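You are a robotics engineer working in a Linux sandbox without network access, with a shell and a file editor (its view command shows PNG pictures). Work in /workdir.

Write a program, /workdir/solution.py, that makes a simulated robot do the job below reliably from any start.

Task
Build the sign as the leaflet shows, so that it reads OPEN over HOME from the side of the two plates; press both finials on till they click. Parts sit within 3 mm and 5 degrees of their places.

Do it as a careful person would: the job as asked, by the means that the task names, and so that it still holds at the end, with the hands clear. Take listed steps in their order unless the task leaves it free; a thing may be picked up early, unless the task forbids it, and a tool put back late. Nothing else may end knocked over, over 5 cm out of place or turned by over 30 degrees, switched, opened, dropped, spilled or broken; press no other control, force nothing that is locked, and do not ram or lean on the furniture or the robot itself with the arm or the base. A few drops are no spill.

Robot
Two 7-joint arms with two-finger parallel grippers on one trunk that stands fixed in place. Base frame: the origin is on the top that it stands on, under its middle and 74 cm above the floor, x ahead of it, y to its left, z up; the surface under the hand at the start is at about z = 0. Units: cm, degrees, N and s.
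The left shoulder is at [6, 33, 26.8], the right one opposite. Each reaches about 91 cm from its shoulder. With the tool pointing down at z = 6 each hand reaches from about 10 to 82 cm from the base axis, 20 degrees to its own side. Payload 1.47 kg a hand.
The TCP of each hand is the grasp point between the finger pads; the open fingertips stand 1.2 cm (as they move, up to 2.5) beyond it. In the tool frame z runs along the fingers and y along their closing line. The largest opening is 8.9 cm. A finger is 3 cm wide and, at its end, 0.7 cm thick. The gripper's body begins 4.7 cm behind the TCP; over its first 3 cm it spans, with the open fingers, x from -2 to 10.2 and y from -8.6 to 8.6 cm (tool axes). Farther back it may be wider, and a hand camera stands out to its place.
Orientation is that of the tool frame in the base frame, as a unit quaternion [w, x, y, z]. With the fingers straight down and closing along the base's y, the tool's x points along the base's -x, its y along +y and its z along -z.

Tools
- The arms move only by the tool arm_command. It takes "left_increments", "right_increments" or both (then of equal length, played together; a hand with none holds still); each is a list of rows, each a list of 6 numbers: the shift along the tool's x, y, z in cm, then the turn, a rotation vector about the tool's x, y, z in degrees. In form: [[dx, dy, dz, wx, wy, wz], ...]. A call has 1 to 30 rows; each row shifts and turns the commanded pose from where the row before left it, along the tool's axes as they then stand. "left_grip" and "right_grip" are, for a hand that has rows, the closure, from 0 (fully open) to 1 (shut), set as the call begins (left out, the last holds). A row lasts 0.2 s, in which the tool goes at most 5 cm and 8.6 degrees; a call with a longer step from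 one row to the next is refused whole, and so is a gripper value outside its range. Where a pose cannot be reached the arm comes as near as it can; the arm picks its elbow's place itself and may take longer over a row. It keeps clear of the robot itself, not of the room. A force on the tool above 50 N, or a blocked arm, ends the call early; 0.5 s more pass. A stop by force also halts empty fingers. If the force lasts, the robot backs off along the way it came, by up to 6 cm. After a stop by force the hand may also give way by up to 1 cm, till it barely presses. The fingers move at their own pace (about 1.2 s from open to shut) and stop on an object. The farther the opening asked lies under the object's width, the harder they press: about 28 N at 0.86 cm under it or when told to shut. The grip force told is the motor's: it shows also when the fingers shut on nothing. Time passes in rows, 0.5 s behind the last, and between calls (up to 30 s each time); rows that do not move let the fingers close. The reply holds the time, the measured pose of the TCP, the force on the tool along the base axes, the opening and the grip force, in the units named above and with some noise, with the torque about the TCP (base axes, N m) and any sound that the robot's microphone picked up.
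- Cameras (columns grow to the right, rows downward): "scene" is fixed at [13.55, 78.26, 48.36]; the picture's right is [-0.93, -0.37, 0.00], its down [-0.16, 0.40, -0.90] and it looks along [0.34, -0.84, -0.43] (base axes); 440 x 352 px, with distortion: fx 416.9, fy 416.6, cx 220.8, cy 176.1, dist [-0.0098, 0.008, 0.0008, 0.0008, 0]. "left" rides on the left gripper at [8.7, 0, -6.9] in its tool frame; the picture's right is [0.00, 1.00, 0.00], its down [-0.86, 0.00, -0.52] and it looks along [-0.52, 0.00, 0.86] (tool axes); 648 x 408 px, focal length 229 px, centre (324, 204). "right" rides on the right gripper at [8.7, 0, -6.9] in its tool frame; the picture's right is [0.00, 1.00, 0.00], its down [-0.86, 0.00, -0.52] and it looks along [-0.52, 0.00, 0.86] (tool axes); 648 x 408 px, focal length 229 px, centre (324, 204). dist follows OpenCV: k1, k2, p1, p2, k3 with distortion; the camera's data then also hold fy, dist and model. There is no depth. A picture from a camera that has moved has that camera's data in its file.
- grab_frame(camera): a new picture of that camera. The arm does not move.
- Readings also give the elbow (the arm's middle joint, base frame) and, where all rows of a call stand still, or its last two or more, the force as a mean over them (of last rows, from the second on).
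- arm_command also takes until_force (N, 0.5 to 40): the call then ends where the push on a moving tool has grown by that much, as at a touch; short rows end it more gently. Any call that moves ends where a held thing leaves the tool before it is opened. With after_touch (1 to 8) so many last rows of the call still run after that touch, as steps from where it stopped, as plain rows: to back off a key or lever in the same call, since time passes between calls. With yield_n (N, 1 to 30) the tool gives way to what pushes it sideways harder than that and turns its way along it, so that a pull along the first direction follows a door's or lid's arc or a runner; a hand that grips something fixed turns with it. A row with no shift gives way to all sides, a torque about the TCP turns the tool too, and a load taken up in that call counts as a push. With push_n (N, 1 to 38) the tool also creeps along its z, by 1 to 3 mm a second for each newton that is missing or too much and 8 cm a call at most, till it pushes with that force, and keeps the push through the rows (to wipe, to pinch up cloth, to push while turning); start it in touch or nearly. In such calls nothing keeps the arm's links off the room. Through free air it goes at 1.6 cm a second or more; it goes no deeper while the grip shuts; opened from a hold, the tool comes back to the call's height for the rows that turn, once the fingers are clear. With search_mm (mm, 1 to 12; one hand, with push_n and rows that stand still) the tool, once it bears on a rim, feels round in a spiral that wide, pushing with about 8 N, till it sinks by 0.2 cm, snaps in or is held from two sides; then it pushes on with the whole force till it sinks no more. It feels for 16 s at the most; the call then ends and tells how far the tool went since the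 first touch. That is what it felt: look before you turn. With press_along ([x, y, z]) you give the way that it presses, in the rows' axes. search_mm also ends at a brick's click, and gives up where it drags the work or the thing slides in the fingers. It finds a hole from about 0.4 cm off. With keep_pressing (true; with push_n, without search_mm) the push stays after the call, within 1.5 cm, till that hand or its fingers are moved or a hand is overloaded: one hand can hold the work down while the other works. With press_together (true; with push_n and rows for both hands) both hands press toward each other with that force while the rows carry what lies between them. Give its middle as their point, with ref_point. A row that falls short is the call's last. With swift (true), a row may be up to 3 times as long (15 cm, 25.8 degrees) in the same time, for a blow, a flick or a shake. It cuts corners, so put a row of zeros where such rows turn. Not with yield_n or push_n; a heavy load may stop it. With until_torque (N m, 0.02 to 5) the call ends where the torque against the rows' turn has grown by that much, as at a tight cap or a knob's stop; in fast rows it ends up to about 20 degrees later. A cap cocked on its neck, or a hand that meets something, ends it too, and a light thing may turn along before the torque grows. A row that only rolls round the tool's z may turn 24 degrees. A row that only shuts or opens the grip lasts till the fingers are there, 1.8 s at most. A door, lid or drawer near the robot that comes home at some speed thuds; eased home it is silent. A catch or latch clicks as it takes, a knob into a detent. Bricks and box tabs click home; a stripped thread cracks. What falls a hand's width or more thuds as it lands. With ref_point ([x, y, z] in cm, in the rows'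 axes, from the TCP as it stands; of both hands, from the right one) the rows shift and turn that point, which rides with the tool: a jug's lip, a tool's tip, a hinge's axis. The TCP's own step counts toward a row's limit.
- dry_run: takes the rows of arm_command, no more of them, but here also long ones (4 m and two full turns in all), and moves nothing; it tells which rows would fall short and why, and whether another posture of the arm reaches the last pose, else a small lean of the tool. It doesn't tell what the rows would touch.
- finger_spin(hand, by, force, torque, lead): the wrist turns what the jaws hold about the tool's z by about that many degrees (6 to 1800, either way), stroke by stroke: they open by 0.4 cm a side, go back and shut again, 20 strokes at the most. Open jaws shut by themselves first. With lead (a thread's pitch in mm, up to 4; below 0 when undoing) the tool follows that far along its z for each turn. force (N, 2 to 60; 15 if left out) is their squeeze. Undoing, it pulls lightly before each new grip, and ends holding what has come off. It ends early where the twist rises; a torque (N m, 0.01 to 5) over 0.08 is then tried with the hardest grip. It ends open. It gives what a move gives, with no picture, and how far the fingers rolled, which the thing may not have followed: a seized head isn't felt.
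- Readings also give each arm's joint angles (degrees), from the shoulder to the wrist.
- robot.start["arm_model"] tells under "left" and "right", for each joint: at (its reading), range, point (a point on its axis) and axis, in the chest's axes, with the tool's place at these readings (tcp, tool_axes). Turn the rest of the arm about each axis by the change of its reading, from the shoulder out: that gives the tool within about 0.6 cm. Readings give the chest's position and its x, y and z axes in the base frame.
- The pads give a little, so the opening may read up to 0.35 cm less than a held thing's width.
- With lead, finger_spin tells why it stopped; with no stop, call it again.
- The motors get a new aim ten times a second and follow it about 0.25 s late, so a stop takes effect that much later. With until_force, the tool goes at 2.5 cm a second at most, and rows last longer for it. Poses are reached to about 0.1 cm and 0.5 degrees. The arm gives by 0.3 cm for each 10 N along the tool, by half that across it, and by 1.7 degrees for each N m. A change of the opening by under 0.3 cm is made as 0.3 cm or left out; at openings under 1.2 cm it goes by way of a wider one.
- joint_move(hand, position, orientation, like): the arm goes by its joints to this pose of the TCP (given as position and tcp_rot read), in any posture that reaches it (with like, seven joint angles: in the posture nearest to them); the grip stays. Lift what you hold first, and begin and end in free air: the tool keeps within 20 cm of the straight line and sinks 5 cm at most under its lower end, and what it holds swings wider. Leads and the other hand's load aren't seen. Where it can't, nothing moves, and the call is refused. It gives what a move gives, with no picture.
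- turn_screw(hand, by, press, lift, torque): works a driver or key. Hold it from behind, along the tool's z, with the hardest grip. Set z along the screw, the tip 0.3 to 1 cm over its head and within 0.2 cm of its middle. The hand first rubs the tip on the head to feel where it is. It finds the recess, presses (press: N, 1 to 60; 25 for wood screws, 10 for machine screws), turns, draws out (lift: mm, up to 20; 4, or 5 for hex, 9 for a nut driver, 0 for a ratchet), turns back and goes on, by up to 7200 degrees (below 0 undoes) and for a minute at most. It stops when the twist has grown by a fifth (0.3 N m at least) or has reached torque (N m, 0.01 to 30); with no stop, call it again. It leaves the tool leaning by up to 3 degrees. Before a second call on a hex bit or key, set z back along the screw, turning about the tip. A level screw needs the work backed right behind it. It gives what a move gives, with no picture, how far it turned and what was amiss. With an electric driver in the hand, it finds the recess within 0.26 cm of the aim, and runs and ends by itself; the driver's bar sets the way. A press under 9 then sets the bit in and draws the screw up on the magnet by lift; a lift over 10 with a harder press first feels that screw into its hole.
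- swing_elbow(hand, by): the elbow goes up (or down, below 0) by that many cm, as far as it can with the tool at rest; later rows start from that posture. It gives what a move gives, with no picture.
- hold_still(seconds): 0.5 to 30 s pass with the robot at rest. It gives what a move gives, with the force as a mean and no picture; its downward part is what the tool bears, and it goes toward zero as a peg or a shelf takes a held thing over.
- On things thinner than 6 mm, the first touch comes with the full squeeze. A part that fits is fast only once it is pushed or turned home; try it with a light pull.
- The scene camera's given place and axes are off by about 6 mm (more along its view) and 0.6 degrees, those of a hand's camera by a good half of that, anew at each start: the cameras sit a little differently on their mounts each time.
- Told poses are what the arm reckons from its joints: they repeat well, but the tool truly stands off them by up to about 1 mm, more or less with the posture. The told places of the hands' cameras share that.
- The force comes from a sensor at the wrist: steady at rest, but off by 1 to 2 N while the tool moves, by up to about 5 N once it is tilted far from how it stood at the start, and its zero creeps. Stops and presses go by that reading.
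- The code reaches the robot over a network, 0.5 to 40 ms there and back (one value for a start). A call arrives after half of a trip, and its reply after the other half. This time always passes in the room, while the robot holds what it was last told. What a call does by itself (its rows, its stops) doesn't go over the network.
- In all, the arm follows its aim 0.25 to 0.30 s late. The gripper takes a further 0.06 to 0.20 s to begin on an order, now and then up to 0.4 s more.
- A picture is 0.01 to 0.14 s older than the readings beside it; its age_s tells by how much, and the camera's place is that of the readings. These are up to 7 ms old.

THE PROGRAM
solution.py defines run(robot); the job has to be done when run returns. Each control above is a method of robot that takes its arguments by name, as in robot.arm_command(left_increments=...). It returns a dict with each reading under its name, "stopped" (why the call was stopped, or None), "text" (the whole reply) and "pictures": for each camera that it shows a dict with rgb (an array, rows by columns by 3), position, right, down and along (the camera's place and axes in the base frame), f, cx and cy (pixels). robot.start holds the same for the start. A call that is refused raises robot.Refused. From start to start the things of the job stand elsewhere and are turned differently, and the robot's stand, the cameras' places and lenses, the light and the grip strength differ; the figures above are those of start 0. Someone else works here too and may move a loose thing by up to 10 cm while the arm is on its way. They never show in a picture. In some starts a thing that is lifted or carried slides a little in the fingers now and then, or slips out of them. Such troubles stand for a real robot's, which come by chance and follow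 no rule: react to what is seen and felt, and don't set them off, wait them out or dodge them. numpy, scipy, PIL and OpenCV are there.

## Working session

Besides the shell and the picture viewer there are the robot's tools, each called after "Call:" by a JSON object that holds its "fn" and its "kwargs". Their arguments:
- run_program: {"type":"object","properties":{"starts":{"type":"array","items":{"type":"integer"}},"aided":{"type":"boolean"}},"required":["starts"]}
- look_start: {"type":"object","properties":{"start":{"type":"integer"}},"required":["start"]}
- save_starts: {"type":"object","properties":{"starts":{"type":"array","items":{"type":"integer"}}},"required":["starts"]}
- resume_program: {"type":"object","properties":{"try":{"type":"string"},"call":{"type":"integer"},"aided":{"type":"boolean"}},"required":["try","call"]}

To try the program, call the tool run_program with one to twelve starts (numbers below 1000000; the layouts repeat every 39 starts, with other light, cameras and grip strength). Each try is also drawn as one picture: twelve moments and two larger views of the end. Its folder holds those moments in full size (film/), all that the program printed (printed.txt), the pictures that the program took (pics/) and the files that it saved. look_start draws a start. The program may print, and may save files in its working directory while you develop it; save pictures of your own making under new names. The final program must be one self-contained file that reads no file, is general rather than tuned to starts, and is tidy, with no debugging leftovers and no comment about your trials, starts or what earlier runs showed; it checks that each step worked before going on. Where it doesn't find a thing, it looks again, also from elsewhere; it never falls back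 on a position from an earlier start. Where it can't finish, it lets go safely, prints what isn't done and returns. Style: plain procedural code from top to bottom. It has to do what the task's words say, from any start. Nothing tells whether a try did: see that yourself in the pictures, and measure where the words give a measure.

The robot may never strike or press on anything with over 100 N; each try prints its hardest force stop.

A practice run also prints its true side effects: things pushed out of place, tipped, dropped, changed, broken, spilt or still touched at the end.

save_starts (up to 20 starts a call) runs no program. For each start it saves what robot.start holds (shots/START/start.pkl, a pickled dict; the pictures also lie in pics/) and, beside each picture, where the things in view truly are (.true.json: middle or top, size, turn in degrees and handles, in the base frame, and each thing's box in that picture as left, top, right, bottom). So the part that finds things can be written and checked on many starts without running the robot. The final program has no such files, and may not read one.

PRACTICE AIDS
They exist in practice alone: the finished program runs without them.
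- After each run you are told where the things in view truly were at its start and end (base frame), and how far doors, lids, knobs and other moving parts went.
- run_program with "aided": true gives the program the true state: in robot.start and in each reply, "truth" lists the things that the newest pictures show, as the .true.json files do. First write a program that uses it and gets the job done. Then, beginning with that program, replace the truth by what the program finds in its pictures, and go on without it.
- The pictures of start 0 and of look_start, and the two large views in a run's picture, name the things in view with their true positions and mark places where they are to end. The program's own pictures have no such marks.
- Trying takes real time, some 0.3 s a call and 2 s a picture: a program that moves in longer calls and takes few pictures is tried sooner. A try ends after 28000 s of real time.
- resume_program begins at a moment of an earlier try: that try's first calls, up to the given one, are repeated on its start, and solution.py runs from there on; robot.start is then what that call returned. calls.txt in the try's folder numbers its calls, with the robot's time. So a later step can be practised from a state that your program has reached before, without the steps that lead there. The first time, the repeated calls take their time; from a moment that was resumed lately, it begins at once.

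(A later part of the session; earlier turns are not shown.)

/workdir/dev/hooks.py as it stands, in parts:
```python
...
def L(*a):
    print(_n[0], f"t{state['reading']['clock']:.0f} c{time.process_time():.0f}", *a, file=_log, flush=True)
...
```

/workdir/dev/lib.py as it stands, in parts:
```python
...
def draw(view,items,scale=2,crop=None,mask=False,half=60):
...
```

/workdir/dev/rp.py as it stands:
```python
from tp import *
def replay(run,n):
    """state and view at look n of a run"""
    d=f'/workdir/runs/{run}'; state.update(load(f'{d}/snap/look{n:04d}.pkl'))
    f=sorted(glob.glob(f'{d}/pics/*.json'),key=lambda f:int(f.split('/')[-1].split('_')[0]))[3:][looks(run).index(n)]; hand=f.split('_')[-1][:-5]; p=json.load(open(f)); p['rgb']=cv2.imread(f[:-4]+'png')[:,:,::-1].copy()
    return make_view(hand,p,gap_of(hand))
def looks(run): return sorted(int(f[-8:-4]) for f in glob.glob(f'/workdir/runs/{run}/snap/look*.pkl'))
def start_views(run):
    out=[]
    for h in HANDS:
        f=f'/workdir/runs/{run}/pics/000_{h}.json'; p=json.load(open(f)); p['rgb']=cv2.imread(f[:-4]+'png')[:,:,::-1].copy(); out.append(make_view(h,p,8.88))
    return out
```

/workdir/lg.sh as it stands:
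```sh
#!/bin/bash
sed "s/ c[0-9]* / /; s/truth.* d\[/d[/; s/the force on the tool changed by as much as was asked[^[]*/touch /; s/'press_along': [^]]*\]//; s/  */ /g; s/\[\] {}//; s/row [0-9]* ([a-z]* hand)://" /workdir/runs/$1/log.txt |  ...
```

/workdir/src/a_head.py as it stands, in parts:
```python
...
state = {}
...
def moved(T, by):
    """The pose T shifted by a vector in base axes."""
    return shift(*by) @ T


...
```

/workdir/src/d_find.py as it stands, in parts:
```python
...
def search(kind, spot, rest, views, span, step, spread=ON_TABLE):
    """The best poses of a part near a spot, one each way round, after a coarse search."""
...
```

View /workdir/runs/032_start77/film.png

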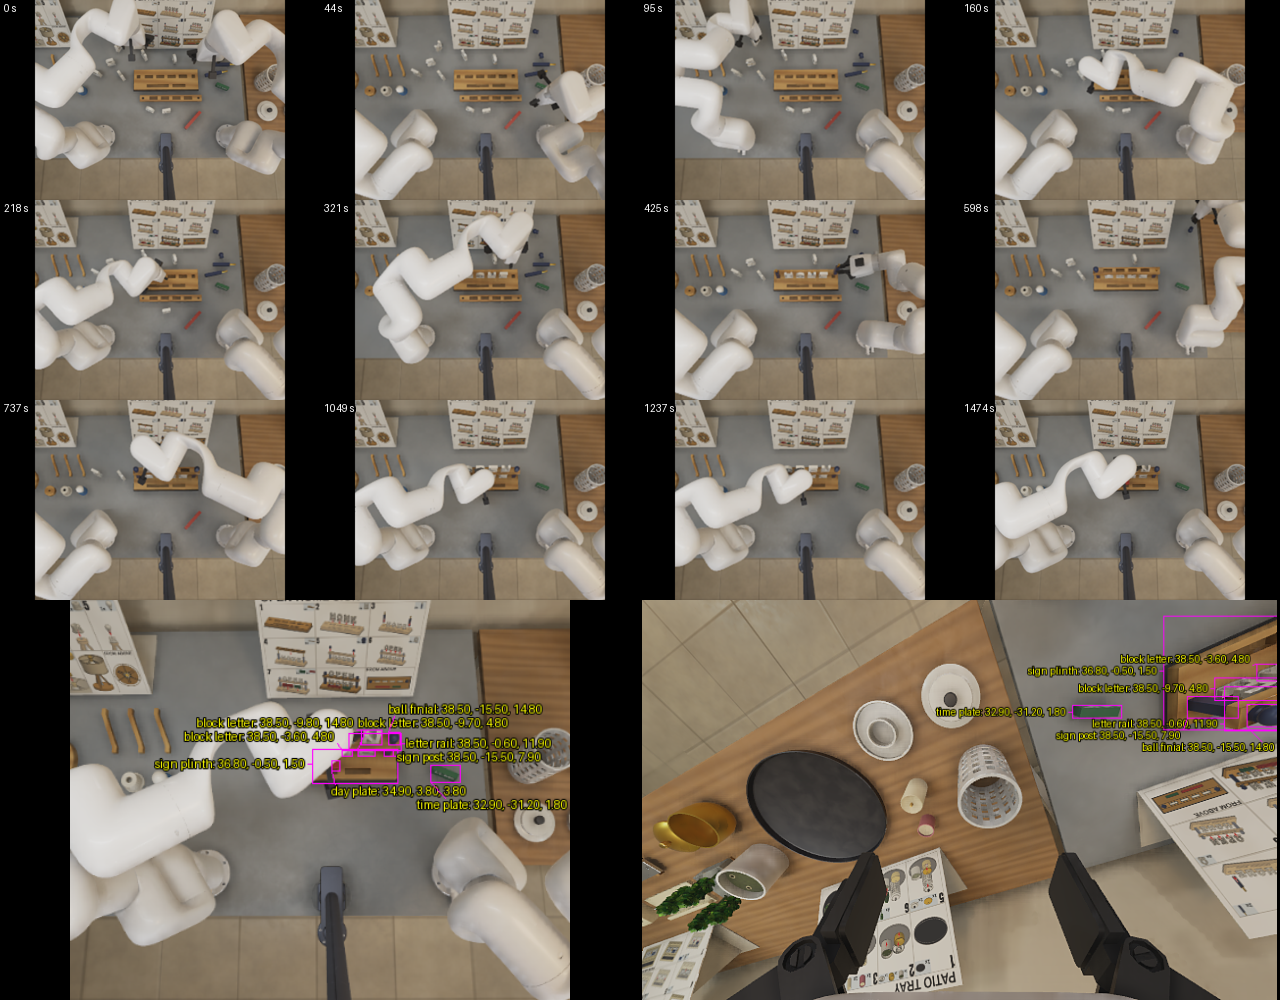

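```bash
cd /workdir; for d in runs/02[6-9]_* runs/03*; do awk -v d=$(basename $d) '/DROPPED/{dr=$1} /holding LOST/{ if($1!=last){ printf "%s %s %s %s\n", d, (dr!="" && $1-dr<6?"deliberate":"NATURAL"), $1, substr($0, index($0,"LOST")+5,50)}; last=$1}' $d/log.txt 2>/dev/null; done | awk '{k=$1" "$4; if(k!=p)print; p=k}' | grep NATURAL; grep -c . /dev/null; grep -H "DROPPED" runs/032*/log.txt | cut -c1-100
```

```text
026_start65 NATURAL 177 post gap 0.0 at [ 38.33 -30.65  11.28]
026_start65 NATURAL 454 N gap 0.0 at [42.75 28.23 14.17]
026_start66 NATURAL 353 P gap 0.0 at [24.73 23.93 14.51]
030_start65 NATURAL 454 finial gap 0.0 at [ 30.37 -27.93  10.81]
030_start66 NATURAL 393 P gap 0.0 at [21.5   3.24 17.27]
030_start69 NATURAL 327 O gap 1.33 at [ 5.11 20.25 12.15]
030_start70 NATURAL 62 H gap 0.0 at [38.04 20.78 13.12]
032_start65 NATURAL 103 M gap 0.0 at [52.09 15.67 13.87]
032_start65 NATURAL 261 rail gap 0.12 at [26.54 -2.73 10.94]
032_start70 NATURAL 171 post gap 0.0 at [ 36.56 -30.58   9.28]
032_start70 NATURAL 519 time gap 0.0 at [ 51.16 -27.41  10.63]
032_start75 NATURAL 283 O gap 0.0 at [20.67 25.26 14.24]
032_start77 NATURAL 263 finial gap 0.0 at [ 66.25 -29.48  11.07]
0
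runs/032_start60/log.txt:246 t476 c192 DROPPED at seat finial
runs/032_start60/log.txt:293 t566 c228 DROPPED at seat finial
runs/032_start60/log.txt:589 t1126 c387 DROPPED at seat day
runs/032_start76/log.txt:77 t175 c109 DROPPED at seat H
runs/032_start77/log.txt:453 t860 c320 DROPPED at seat day
```

```bash
cd /workdir; ./lg.sh 032_start65 200 | awk '$1>=250 && $1<=345' | grep -v "see_sign\|stopovers"| cut -c1-200
```

```text
255 t545 still_there True rail 0.95 [26.58 -2.7 -0. ] d[-0.08 -0. 0. ] yaw -90.0 tilt 0
257 t547 still_there True rail 0.94 [26.6 -2.76 -0. ] d[-0.1 0.06 0. ] yaw -90.0 tilt 0
259 t549 still_there True rail 0.92 [26.6 -2.78 -0. ] d[-0.1 0.08 0. ] yaw -90.0 tilt 0
261 t550 arm_command l {} stop:  the held thing left the tool; the commanded pose is now the [26.46, -2.66, 10.95] F [0.0, -0.2, -1.2] M [0.03, -0.01, -0.01] gap 0.12 [] {'stopped in row 6 (left hand)
261 t552 holding LOST rail gap 0.12 at [26.54 -2.73 10.94]
261 t552 holding LOST rail gap 0.12 at [26.54 -2.73 10.94]
261 t552 holding LOST rail gap 0.12 at [26.54 -2.73 10.94]
277 t582 locate 4v m1 rail MISSING
277 t582 locate 4v m2 rail[28.4 -2.9 1.9][ 78. -76. -64.]0.87/246< rail 0.2 tilt 90>
281 t620 locate 5v m2 rail[26.2 -2.9 1.4][61. 62. 75.]0.80/27< rail 0.2 tilt 90>
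281 t620 find_again ['rail'] True near [26.54 -2.73 10.94] fallen 1
281 t620 give_up_load None
281 t620 take rail False
281 t620 plan_carry rail none
281 t620 plan_carry rail none
281 t620 plan_carry rail none
281 t620 move_over rail False
281 t620 plan_carry P right cost 0.0 grip [ 0. -0. 6.19][ 0. -180. -0.] out [0. 0. 8.]
284 t654 still_there True P 0.83 [30.73 19.87 0. ] d[ 0.07 0.13 -0.05] yaw -25.0 tilt 0
286 t656 still_there True P 0.73 [30.78 19.88 -0. ] d[ 0.02 0.12 -0.05] yaw -25.0 tilt 0
288 t659 still_there True P 0.73 [30.74 19.87 -0. ] d[ 0.06 0.13 -0.05] yaw -25.0 tilt 0
291 t662 see_held 0.80 moved [ 0. -0.01 0.04][ 0. -0.3 -0. ] d[0.08 0.11 0.02] yaw -25.0 tilt 0
291 t662 take P True
294 t668 see_held 0.81 moved [-0.02 0.01 0. ][-0.1 -0.2 0. ] d[0.09 0.14 0.02] yaw -120.0 tilt 1
296 t669 arm_command r {'until_force': 3} stop:  touch [50.09, 22.09, 6.27] F [-0.3, -0.2, 1.2] gap 1.4 [] {'stopped in row 9 (right hand)': "the force on the tool changed by as much as was asked; the
298 t674 put_down True
298 t674 move_over P True
298 t674 clear_round rail True
298 t674 plan_carry rail none
298 t674 plan_carry rail none
298 t674 plan_carry rail none
298 t674 move_over rail False
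298 t674 plan_carry finial left cost 1.3 grip [-1.68 0. 2.37][147.4 0. 103.2] out [0. 0. 8.]
305 t716 still_there True finial 0.85 [ 27.64 -27.11 1.15] d[-0.07 0.09 0. ] yaw -124.0 tilt 85
307 t718 still_there True finial 0.82 [ 27.66 -27.11 1.15] d[-0.08 0.09 0. ] yaw -124.0 tilt 85
309 t721 still_there True finial 0.79 [ 27.64 -27.15 1.15] d[-0.07 0.13 0. ] yaw -124.0 tilt 85
312 t724 see_held 0.84 moved [ 0.04 0. -0.06][-0. -0.3 -0. ] d[-0.15 0.08 -0.05] yaw -124.0 tilt 85
312 t724 take finial True
316 t733 see_held 0.90 moved [ 0.04 0. -0.04][-0. -0.1 -0. ] d[-0.18 0.08 -0.06] yaw -108.0 tilt 85
318 t734 arm_command l {'until_force': 3} stop:  touch [48.31, 36.11, 2.88] F [-0.6, -0.6, 0.0] gap 2.6 [] {'stopped in row 8 (left hand)': "the force on the tool changed by as much as was asked; the 
320 t739 put_down True
320 t739 move_over finial True
320 t739 clear_round rail True
320 t739 plan_carry rail none
320 t739 plan_carry rail none
320 t739 plan_carry rail none
320 t739 move_over rail False
320 t739 clear_round rail False
325 t768 arm_command l {'until_force': 3} stop: None [27.18, -2.87, 6.81] F [-0.4, -0.8, -0.8] gap 0.0 
326 t770 arm_command l {'until_force': 3} stop:  touch [27.25, -2.87, 5.81] F [-0.4, -0.2, 0.1] gap 0.0 [] {'stopped in row 9 (left hand)': "the force on the tool changed by as much as was asked; the 
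327 t772 arm_command l {'push_n': 5, } stop: None [24.88, 1.19, 5.83] F [0.4, -3.1, 3.8] gap 0.0 
337 t789 locate 4v m1 rail MISSING
337 t789 locate 4v m2 rail[23.5 1.1 1.9][-76. 75. -64.]0.84/81< rail 0.2 tilt 90>
340 t824 locate 5v m2 rail[26.3 1.1 1.9][ 79. -78. -63.]0.89/142< rail 0.4 tilt 90>
340 t824 find_again ['rail'] True near [24.81 1.42 3.53] fallen 1
340 t824 drag rail True
340 t824 plan_carry rail none
340 t824 plan_carry rail none
340 t824 plan_carry rail none
340 t824 move_over rail False
340 t824 clear_round rail False
343 t860 arm_command l {'until_force': 3} stop: None [25.19, 1.19, 7.07] F [-0.5, -0.1, -0.5] gap 0.0 
344 t862 arm_command l {'until_force': 3} stop:  touch [25.24, 1.15, 5.82] F [-0.3, -0.5, 0.3] gap 0.0 [] {'stopped in row 10 (left hand)': "the force on the tool changed by as much as was asked; the 
345 t865 arm_command l {'push_n': 5, } stop: None [25.24, -3.86, 5.81] F [0.0, 2.7, 6.4] gap 0.0 
```

```bash
cd /workdir; ./lg.sh 032_start72 200 | awk '$1>=372 && $1<=430' | grep -v "stopovers"| cut -c1-200; ./lg.sh 032_start72 200 | awk '$1>=300 && $1<=340' | grep -v "stopovers\|see_sign\|still_th"| cut -c1-200
```

```text
373 t717 see_held -0.04 moved [-0.02 -0.01 0. ][ 0. -0. -0.] d[ 0.14 0.23 -2.53] yaw 63.0 tilt 12
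373 t717 take P True
376 t722 see_held 0.13 moved [0.05 0. 0.04][-0. 0. 0.] d[ 0. 1.8 -2.14] yaw 90.0 tilt 43
376 t722 see_sign 0.82 of 1163 [-0.22 -0.13 -0.09][-0.1 -0. -0.1]
377 t722 arm_command l {'until_force': 5} stop:  touch [40.76, -6.22, 21.81] F [0.0, 0.1, 0.4] gap 1.39 [] {'stopped in row 3 (left hand)': "the force on the tool changed by as much as was asked; the 
378 t723 see_sign 0.81 of 1168 [ 0.01 0.02 -0.08][-0. -0. 0.]
379 t723 arm_command l {'until_force': 5} stop:  touch [40.82, -6.3, 21.77] F [0.1, 0.0, 0.0] gap 1.39 [] {'stopped in row 3 (left hand)': "the force on the tool changed by as much as was asked; the c
380 t725 see_sign 0.81 of 1158 [-0.01 0. -0.08][ 0. -0. 0.]
381 t725 arm_command l {'until_force': 5} stop:  touch [40.84, -6.27, 21.74] F [-0.3, 0.1, -0.1] gap 1.39 [] {'stopped in row 3 (left hand)': "the force on the tool changed by as much as was asked; th
382 t726 arm_command l {'until_force': 8} stop:  touch [40.78, -6.29, 21.66] F [-0.2, 0.0, 0.0] gap 1.39 [] {'stopped in row 6 (left hand)': "the force on the tool changed by as much as was asked; the
382 t728 above [ 0.21 -0.23 4.05]
382 t728 above [ 0.21 -0.23 4.05]
382 t728 note_touch False
382 t728 above [ 0.21 -0.23 4.05]
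383 t729 above [ 0.24 -0.14 4.42]
385 t730 arm_command l {'until_force': 8} stop:  touch [40.63, -6.15, 21.52] F [0.0, 0.3, 0.6] gap 1.39 [] {'stopped in row 9 (left hand)': "the force on the tool changed by as much as was asked; the 
385 t732 above [ 0.06 -0.09 3.91]
385 t732 above [ 0.06 -0.09 3.91]
386 t733 above [-0.02 -0.07 4.22]
388 t733 arm_command l {'until_force': 8} stop:  touch [40.5, -5.99, 21.42] F [0.0, -0.1, 0.7] gap 1.39 [] {'stopped in row 9 (left hand)': "the force on the tool changed by as much as was asked; the 
388 t736 above [-0.07 0.07 3.81]
388 t736 above [-0.07 0.07 3.81]
389 t736 above [-0.02 0.19 4.09]
391 t737 arm_command l {'until_force': 8} stop:  touch [40.66, -6.03, 21.28] F [-0.1, -0.1, 0.9] gap 1.39 [] {'stopped in row 8 (left hand)': "the force on the tool changed by as much as was asked; th
391 t739 above [0.09 0.03 3.67]
391 t739 above [0.09 0.03 3.67]
392 t740 above [0.14 0.15 3.96]
394 t741 arm_command l {'until_force': 8} stop:  touch [40.45, -6.08, 21.13] F [0.0, 0.2, -0.2] gap 1.39 [] {'stopped in row 9 (left hand)': "the force on the tool changed by as much as was asked; the
394 t743 above [-0.12 -0.02 3.52]
394 t743 above [-0.12 -0.02 3.52]
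395 t744 above [-0.08 0.07 3.85]
397 t744 arm_command l {'until_force': 8} stop:  touch [40.82, -6.19, 20.76] F [0.0, -0.1, 0.1] gap 1.39 [] {'stopped in row 11 (left hand)': "the force on the tool changed by as much as was asked; th
397 t747 above [ 0.25 -0.13 3.15]
397 t747 above [ 0.25 -0.13 3.15]
398 t748 above [ 0.17 -0.01 3.43]
400 t749 arm_command l {'until_force': 8} stop:  touch [40.36, -6.14, 18.01] F [-0.1, -0.2, 0.3] gap 1.39 [] {'stopped in row 26 (left hand)': "the force on the tool changed by as much as was asked; t
400 t754 above [-0.21 -0.08 0.4 ]
400 t754 feel_in True
407 t765 see_sign 0.62 of 2233 [ 0.18 0.11 -0.08][-0.1 -0. 0.1]
407 t765 sits False P -0.02 [0.01 0.01 0.04][0. 0.5 0.2] d[-0.35 3.43 0.25] yaw -90.0 tilt 92
409 t767 see_sign 0.65 of 2463 [-0.04 -0.01 -0.12][-0. -0. 0.]
409 t767 sits False P -0.02 [-0. 0.02 0.11][-0.3 -0.7 -0.1] d[-0.35 3.38 0.25] yaw -90.0 tilt 92
417 t782 locate 4v m1 P MISSING
417 t782 locate 4v m2 P[ 29.9 -45. 4. ][-63. -81. 68.]0.36/1032<leeve 13.6 tilt 0>
420 t816 locate 5v m2 P[ 21.7 -55. 0.1][ 14. -99. -143.]0.53/1120<n lid 3.6 tilt 0>
420 t816 find_again ['P'] True near [40.73 -6.46 12. ] fallen 1
420 t816 confirm P False
420 t816 plan_carry P none
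420 t816 plan_carry P right cost 10.4 grip [0. 2.01 3.49][ 94.2 -94.2 48.9] out [0. 0. 8.]
420 t816 plan_carry P right cost 10.4 grip [0. 2.01 3.49][ 94.2 -94.2 48.9] out [0. 0. 8.]
427 t856 still_there False P 0.15 [ 21.7 -55.03 0.12] d[-1.55 -3.15 0.9 ] yaw -90.0 tilt 0
300 t597 see_held 0.88 moved [ 0.01 0.01 -0.04][ 0. 0.1 -0. ] d[-0.11 0.12 -0.03] yaw 175.0 tilt 83
302 t599 arm_command r {'until_force': 3} stop:  touch [50.0, 26.18, 2.94] F [0.3, -0.2, 1.0] gap 2.59 [] {'stopped in row 8 (right hand)': "the force on the tool changed by as much as was asked; the 
304 t604 put_down True
304 t604 move_over finial True
304 t604 plan_carry finial left cost 7.3 grip [-1.7 0. 2.85][ 0. 140. 0.] out [0. 0. 8.]
317 t627 see_held 0.73 moved [-0.02 -0.01 -0.04][ 0. -0.1 -0. ] d[-0.08 -0.09 -0.05] yaw 172.0 tilt 85
317 t627 take finial True
320 t633 see_held 0.43 moved [ 0. -0.01 0.03][ 0. 0. -0.] d[-0.08 -0.12 0.01] yaw 14.0 tilt 1
321 t633 arm_command l {'until_force': 5} stop: None [42.02, 12.84, 18.55] F [0.1, 0.3, 0.1] gap 2.59 
323 t634 arm_command l {'until_force': 5} stop: None [41.96, 12.75, 17.56] F [0.0, 0.2, 0.3] gap 2.59 
325 t636 arm_command l {'until_force': 5} stop: None [42.0, 12.74, 17.36] F [0.1, 0.0, 0.3] gap 2.59 
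326 t637 arm_command l {'until_force': 8} stop:  touch [42.0, 12.81, 15.97] F [0.3, 0.4, 1.3] gap 2.59 [] {'stopped in row 14 (left hand)': "the force on the tool changed by as much as was asked; the 
326 t640 above [-0. -0. 0.19]
326 t640 feel_in True
327 t640 arm_command l {'until_force': 25} stop: None [42.21, 12.72, 15.85] F [-0.7, 0.6, 19.9] gap 2.59 
330 t647 sits True finial 0.45 [0.01 0.04 0.09][-0.9 0.2 -0. ] d[ 0.09 -0.09 0.2 ] yaw 15.0 tilt 0
330 t647 confirm finial True
335 t654 arm_command l {'until_force': 30} stop: None [40.97, 11.66, 18.83] F [-1.4, 1.3, 23.9] gap 0.0 ['heard: snap'] {'heard': 'snap'}
336 t661 press finial None
336 t661 === STEP 10 O
336 t661 plan_carry O left cost 0.0 grip [-0. 0. 6.19][ 0. 180. -0.] out [0. 0. 8.]
```

```bash
cd /workdir/dev; export OMP_NUM_THREADS=1 OPENBLAS_NUM_THREADS=1; ../lg.sh 032_start72 200 | awk '$1>=360 && $1<=374' | cut -c1-200; cat t50.py; python3 t50.py 032_start72 370 373 376 378
```

```text
362 t699 see_sign 0.69 of 1801 [ 0.28 0.16 -0.09][-0.1 -0.2 0. ]
362 t699 sits True O 0.49 [ 0.01 0.04 -0.11][ 0.5 0.1 -0.3] d[-0.06 0.15 -0.05] yaw 90.0 tilt 0
362 t699 confirm O True
362 t699 === STEP 11 P
362 t699 plan_carry P left cost 0.4 grip [0. 0. 6.19][-180. -0. 0.] out [0. 0. 8.]
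366 t710 still_there True P 0.71 [40.83 30.08 -0. ] d[ 0.07 0.02 -0.05] yaw 63.0 tilt 0
368 t711 still_there True P 0.58 [40.81 30.09 -0. ] d[ 0.09 0.01 -0.05] yaw 63.0 tilt 0
370 t714 still_there True P 0.63 [40.81 30.09 -0. ] d[ 0.09 0.01 -0.05] yaw 63.0 tilt 0
373 t717 see_held -0.04 moved [-0.02 -0.01 0. ][ 0. -0. -0.] d[ 0.14 0.23 -2.53] yaw 63.0 tilt 12
373 t717 take P True
# held part: run, look after the lift (reference), looks...   green = pose at reference+, red = next belief
from rp import *
R=sys.argv[1]; ns=list(map(int,sys.argv[2:])); A=looks(R); ims=[]
replay(R,A[A.index(ns[0])+1]); ref=state['load']['pose']
for n in ns:
    replay(R,A[A.index(n)+1]); nxt=state['load']['pose'] if state['load'] else ref
    v=replay(R,n); k=state['load']['kind']; c=apply(v['tool']@ref,(0,0,2))
    a=draw(v,[],4,c,half=50).copy(); b=draw(v,[(k,v['tool']@ref)],4,c,half=50).copy(); d=draw(v,[(k,v['tool']@nxt)],4,c,half=50).copy()
    print(n,[round(crosswise_share(v,k,v['tool']@p),2) for p in (ref,nxt)],[round(match(k,v['tool']@p,[v])[1],2) for p in (ref,nxt)])
    ims.append(np.concatenate([cv2.resize(x,(300,300)) for x in (a,b,d)],0))
cv2.imwrite('/workdir/view/p.png',np.concatenate(ims,1))Traceback (most recent call last):
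  File "/workdir/dev/t50.py", line 7, in <module>
    v=replay(R,n); k=state['load']['kind']; c=apply(v['tool']@ref,(0,0,2))
                     ~~~~~~~~~~~~~^^^^^^^^
TypeError: 'NoneType' object is not subscriptable
```

```bash
cd /workdir/dev; export OMP_NUM_THREADS=1 OPENBLAS_NUM_THREADS=1; cat > t61.py <<'E'
from rp import *
R=sys.argv[1]; ims=[]
for n in map(int,sys.argv[2:]):
    v=replay(R,n); ld=state['load']; ims.append(draw(v,[(ld['kind'],v['tool']@ld['pose'])] if ld else [],1))
while len(ims)%2: ims.append(ims[0]*0)
cv2.imwrite('/workdir/view/p.png',np.concatenate([np.concatenate(ims[i:i+2],1) for i in range(0,len(ims),2)],0))
E
python3 t61.py 032_start72 370 373 376 378
```

```text
(no output)
```

View /workdir/view/p.png

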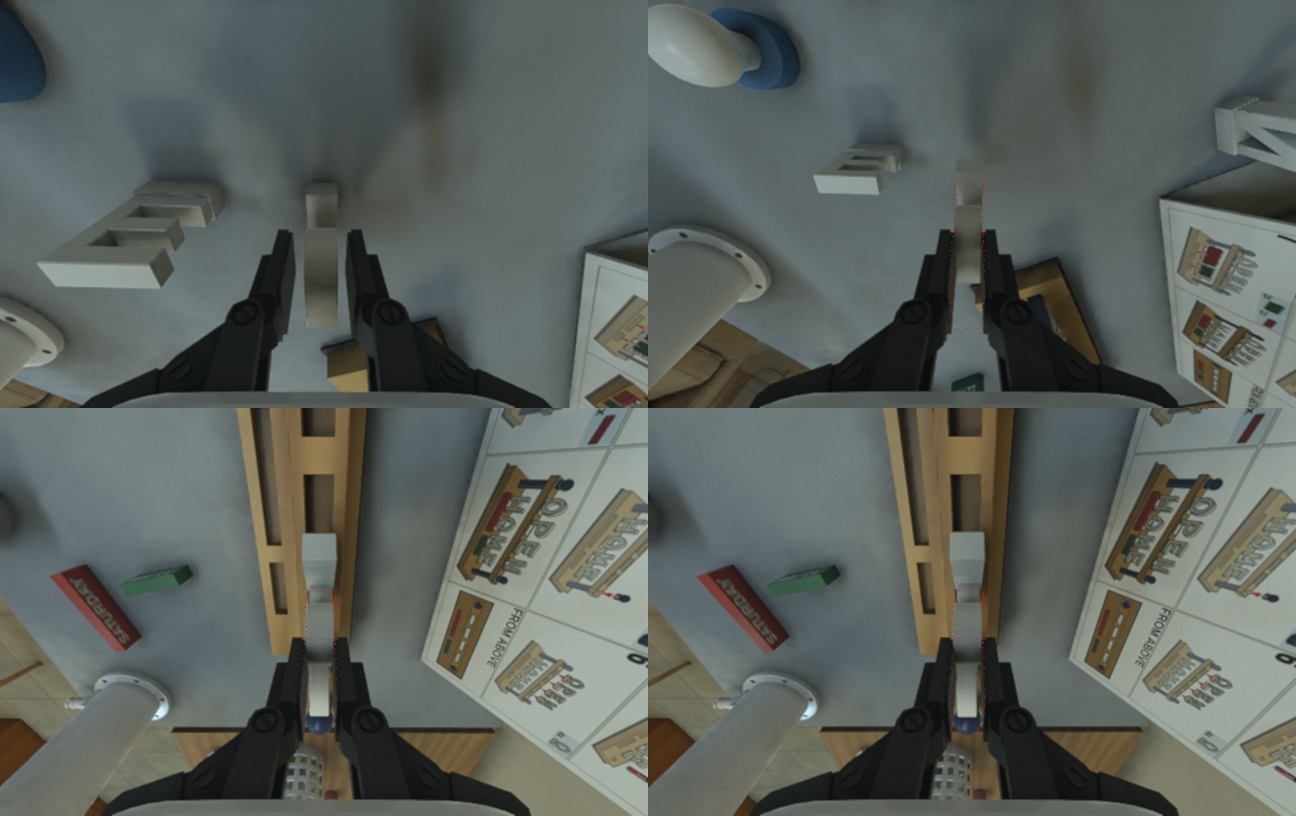

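```bash
cd /workdir/dev; cat > t62.py <<'E'
import glob,re,numpy as np,collections
S=collections.defaultdict(list); low=[]
for f in sorted(glob.glob('/workdir/runs/03[0-2]*/log.txt')+glob.glob('/workdir/runs/02[6-9]*/log.txt')):
    kind=None; L=open(f).read().split('\n')
    for i,l in enumerate(L):
        m=re.search(r'still_there \w+ (\w+)',l)
        if m: kind=m.group(1)
        m=re.search(r'see_held (-?[\d.]+) moved.* d\[(.*?)\] yaw \S+ tilt (\d+)',l)
        if m:
            ph='lift' if ' take ' in L[i+1] else 'later'
            d=np.array(m.group(2).split(),float); s=float(m.group(1))
            S[(kind if kind and len(kind)>1 else 'letter',ph)].append(s)
            if s<0.3 or np.linalg.norm(d)>0.8: low.append((f.split('/')[3],l.split()[0],kind,ph,s,d.round(1).tolist(),m.group(3)))
for k in sorted(S): print(k,len(S[k]),np.percentile(S[k],[0,1,5,25,50]).round(2))
print(len(low))
for x in low: print(*x)
E
python3 t62.py | head -90
```

```text
('day', 'later') 45 [0.51 0.51 0.6  0.74 0.82]
('day', 'lift') 28 [0.59 0.6  0.63 0.78 0.84]
('finial', 'later') 122 [0.42 0.43 0.47 0.59 0.72]
('finial', 'lift') 59 [0.55 0.6  0.67 0.73 0.77]
('letter', 'later') 681 [0.13 0.32 0.42 0.6  0.7 ]
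('letter', 'lift') 232 [-0.04  0.34  0.47  0.61  0.71]
('post', 'later') 135 [0.25 0.27 0.36 0.56 0.73]
('post', 'lift') 61 [0.41 0.42 0.48 0.65 0.76]
('rail', 'later') 70 [0.86 0.86 0.87 0.89 0.91]
('rail', 'lift') 23 [0.84 0.84 0.86 0.88 0.9 ]
('time', 'later') 38 [0.53 0.57 0.64 0.73 0.8 ]
('time', 'lift') 22 [0.52 0.53 0.59 0.69 0.78]
25
026_start64 79 O later 0.25 [-0.1, 0.1, -0.0] 0
026_start65 92 M lift 0.42 [0.1, -1.5, -3.4] 7
026_start65 95 M later 0.73 [-0.0, -2.5, -3.4] 3
026_start65 97 M later 0.41 [-0.1, -1.5, -0.4] 0
026_start65 99 M later 0.41 [-0.1, -1.6, -0.3] 2
026_start65 348 O later 0.28 [0.1, 0.3, 0.1] 1
030_start61 230 post later 0.25 [-0.1, -0.1, -0.0] 1
030_start65 170 post later 0.76 [0.8, 0.1, 0.3] 1
030_start65 176 post later 0.76 [1.2, 0.1, 0.6] 1
030_start65 178 post later 0.26 [1.2, 0.1, 0.6] 2
030_start65 180 post later 0.32 [1.2, 0.1, 0.6] 2
030_start65 186 post later 0.77 [1.5, 0.0, 0.7] 1
030_start65 188 post later 0.3 [1.5, 0.1, 0.7] 3
030_start65 190 post later 0.3 [1.5, 0.0, 0.7] 3
030_start66 362 P later 0.77 [-0.2, 1.0, -1.1] 11
030_start66 364 P later 0.42 [-0.2, 1.1, -1.1] 7
030_start66 366 P later 0.47 [-0.2, 1.0, -1.0] 7
030_start66 373 P later 0.51 [-0.5, -0.7, -1.1] 7
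030_start70 440 P later 0.27 [-0.1, -0.2, -0.7] 3
030_start70 442 P later 0.27 [-0.0, -0.2, -0.7] 3
030_start71 376 E lift 0.29 [0.0, 0.2, 0.0] 0
030_start71 380 E later 0.27 [0.1, -0.2, -0.0] 0
030_start71 382 E later 0.28 [0.1, -0.2, -0.0] 0
032_start72 373 P lift -0.04 [0.1, 0.2, -2.5] 12
032_start72 376 P later 0.13 [0.0, 1.8, -2.1] 43
```

```bash
cd /workdir/dev; export OMP_NUM_THREADS=1 OPENBLAS_NUM_THREADS=1; ../lg.sh 032_start76 200 | awk '$1>=74 && $1<=125' | cut -c1-200; python3 - <<'E'
from rp import *
print(looks('032_start76')[20:45])
E
python3 t61.py 032_start76 85 87 89 91 2>&1 | tail -1
```

```text
77 t175 DROPPED at seat H
77 t175 holding LOST H gap 0.0 at [39.03 7.42 12.78]
77 t175 holding LOST H gap 0.0 at [39.03 7.42 12.78]
77 t175 holding LOST H gap 0.0 at [39.03 7.42 12.78]
88 t191 locate 4v m1 H[ 19.3 -44.7 0.9][91. 16. 16.]0.34/1011<inial 19.2 tilt 85>
93 t215 locate 5v m1 H[ 12.1 -27.7 0.9][92. -4. -4.]0.33/1013<plate 11.9 tilt 0>
93 t215 locate 5v m2 H[ 39.9 -51.8 2.6][ -50. -111. 83.]0.33/1022< post 20.1 tilt 90>
95 t247 locate 6v m2 H MISSING
122 t313 locate 18v m1 H MISSING
122 t313 locate 18v m2 H MISSING
[48, 52, 54, 56, 58, 60, 65, 67, 69, 72, 82, 84, 86, 88, 93, 95, 97, 99, 101, 103, 105, 110, 112, 114, 116]
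FileNotFoundError: [Errno 2] No such file or directory: '/workdir/runs/032_start76/snap/look0085.pkl'
```

```bash
cd /workdir/dev; export OMP_NUM_THREADS=1 OPENBLAS_NUM_THREADS=1; python3 t61.py 032_start76 82 84 86 88
```

```text
(no output)
```

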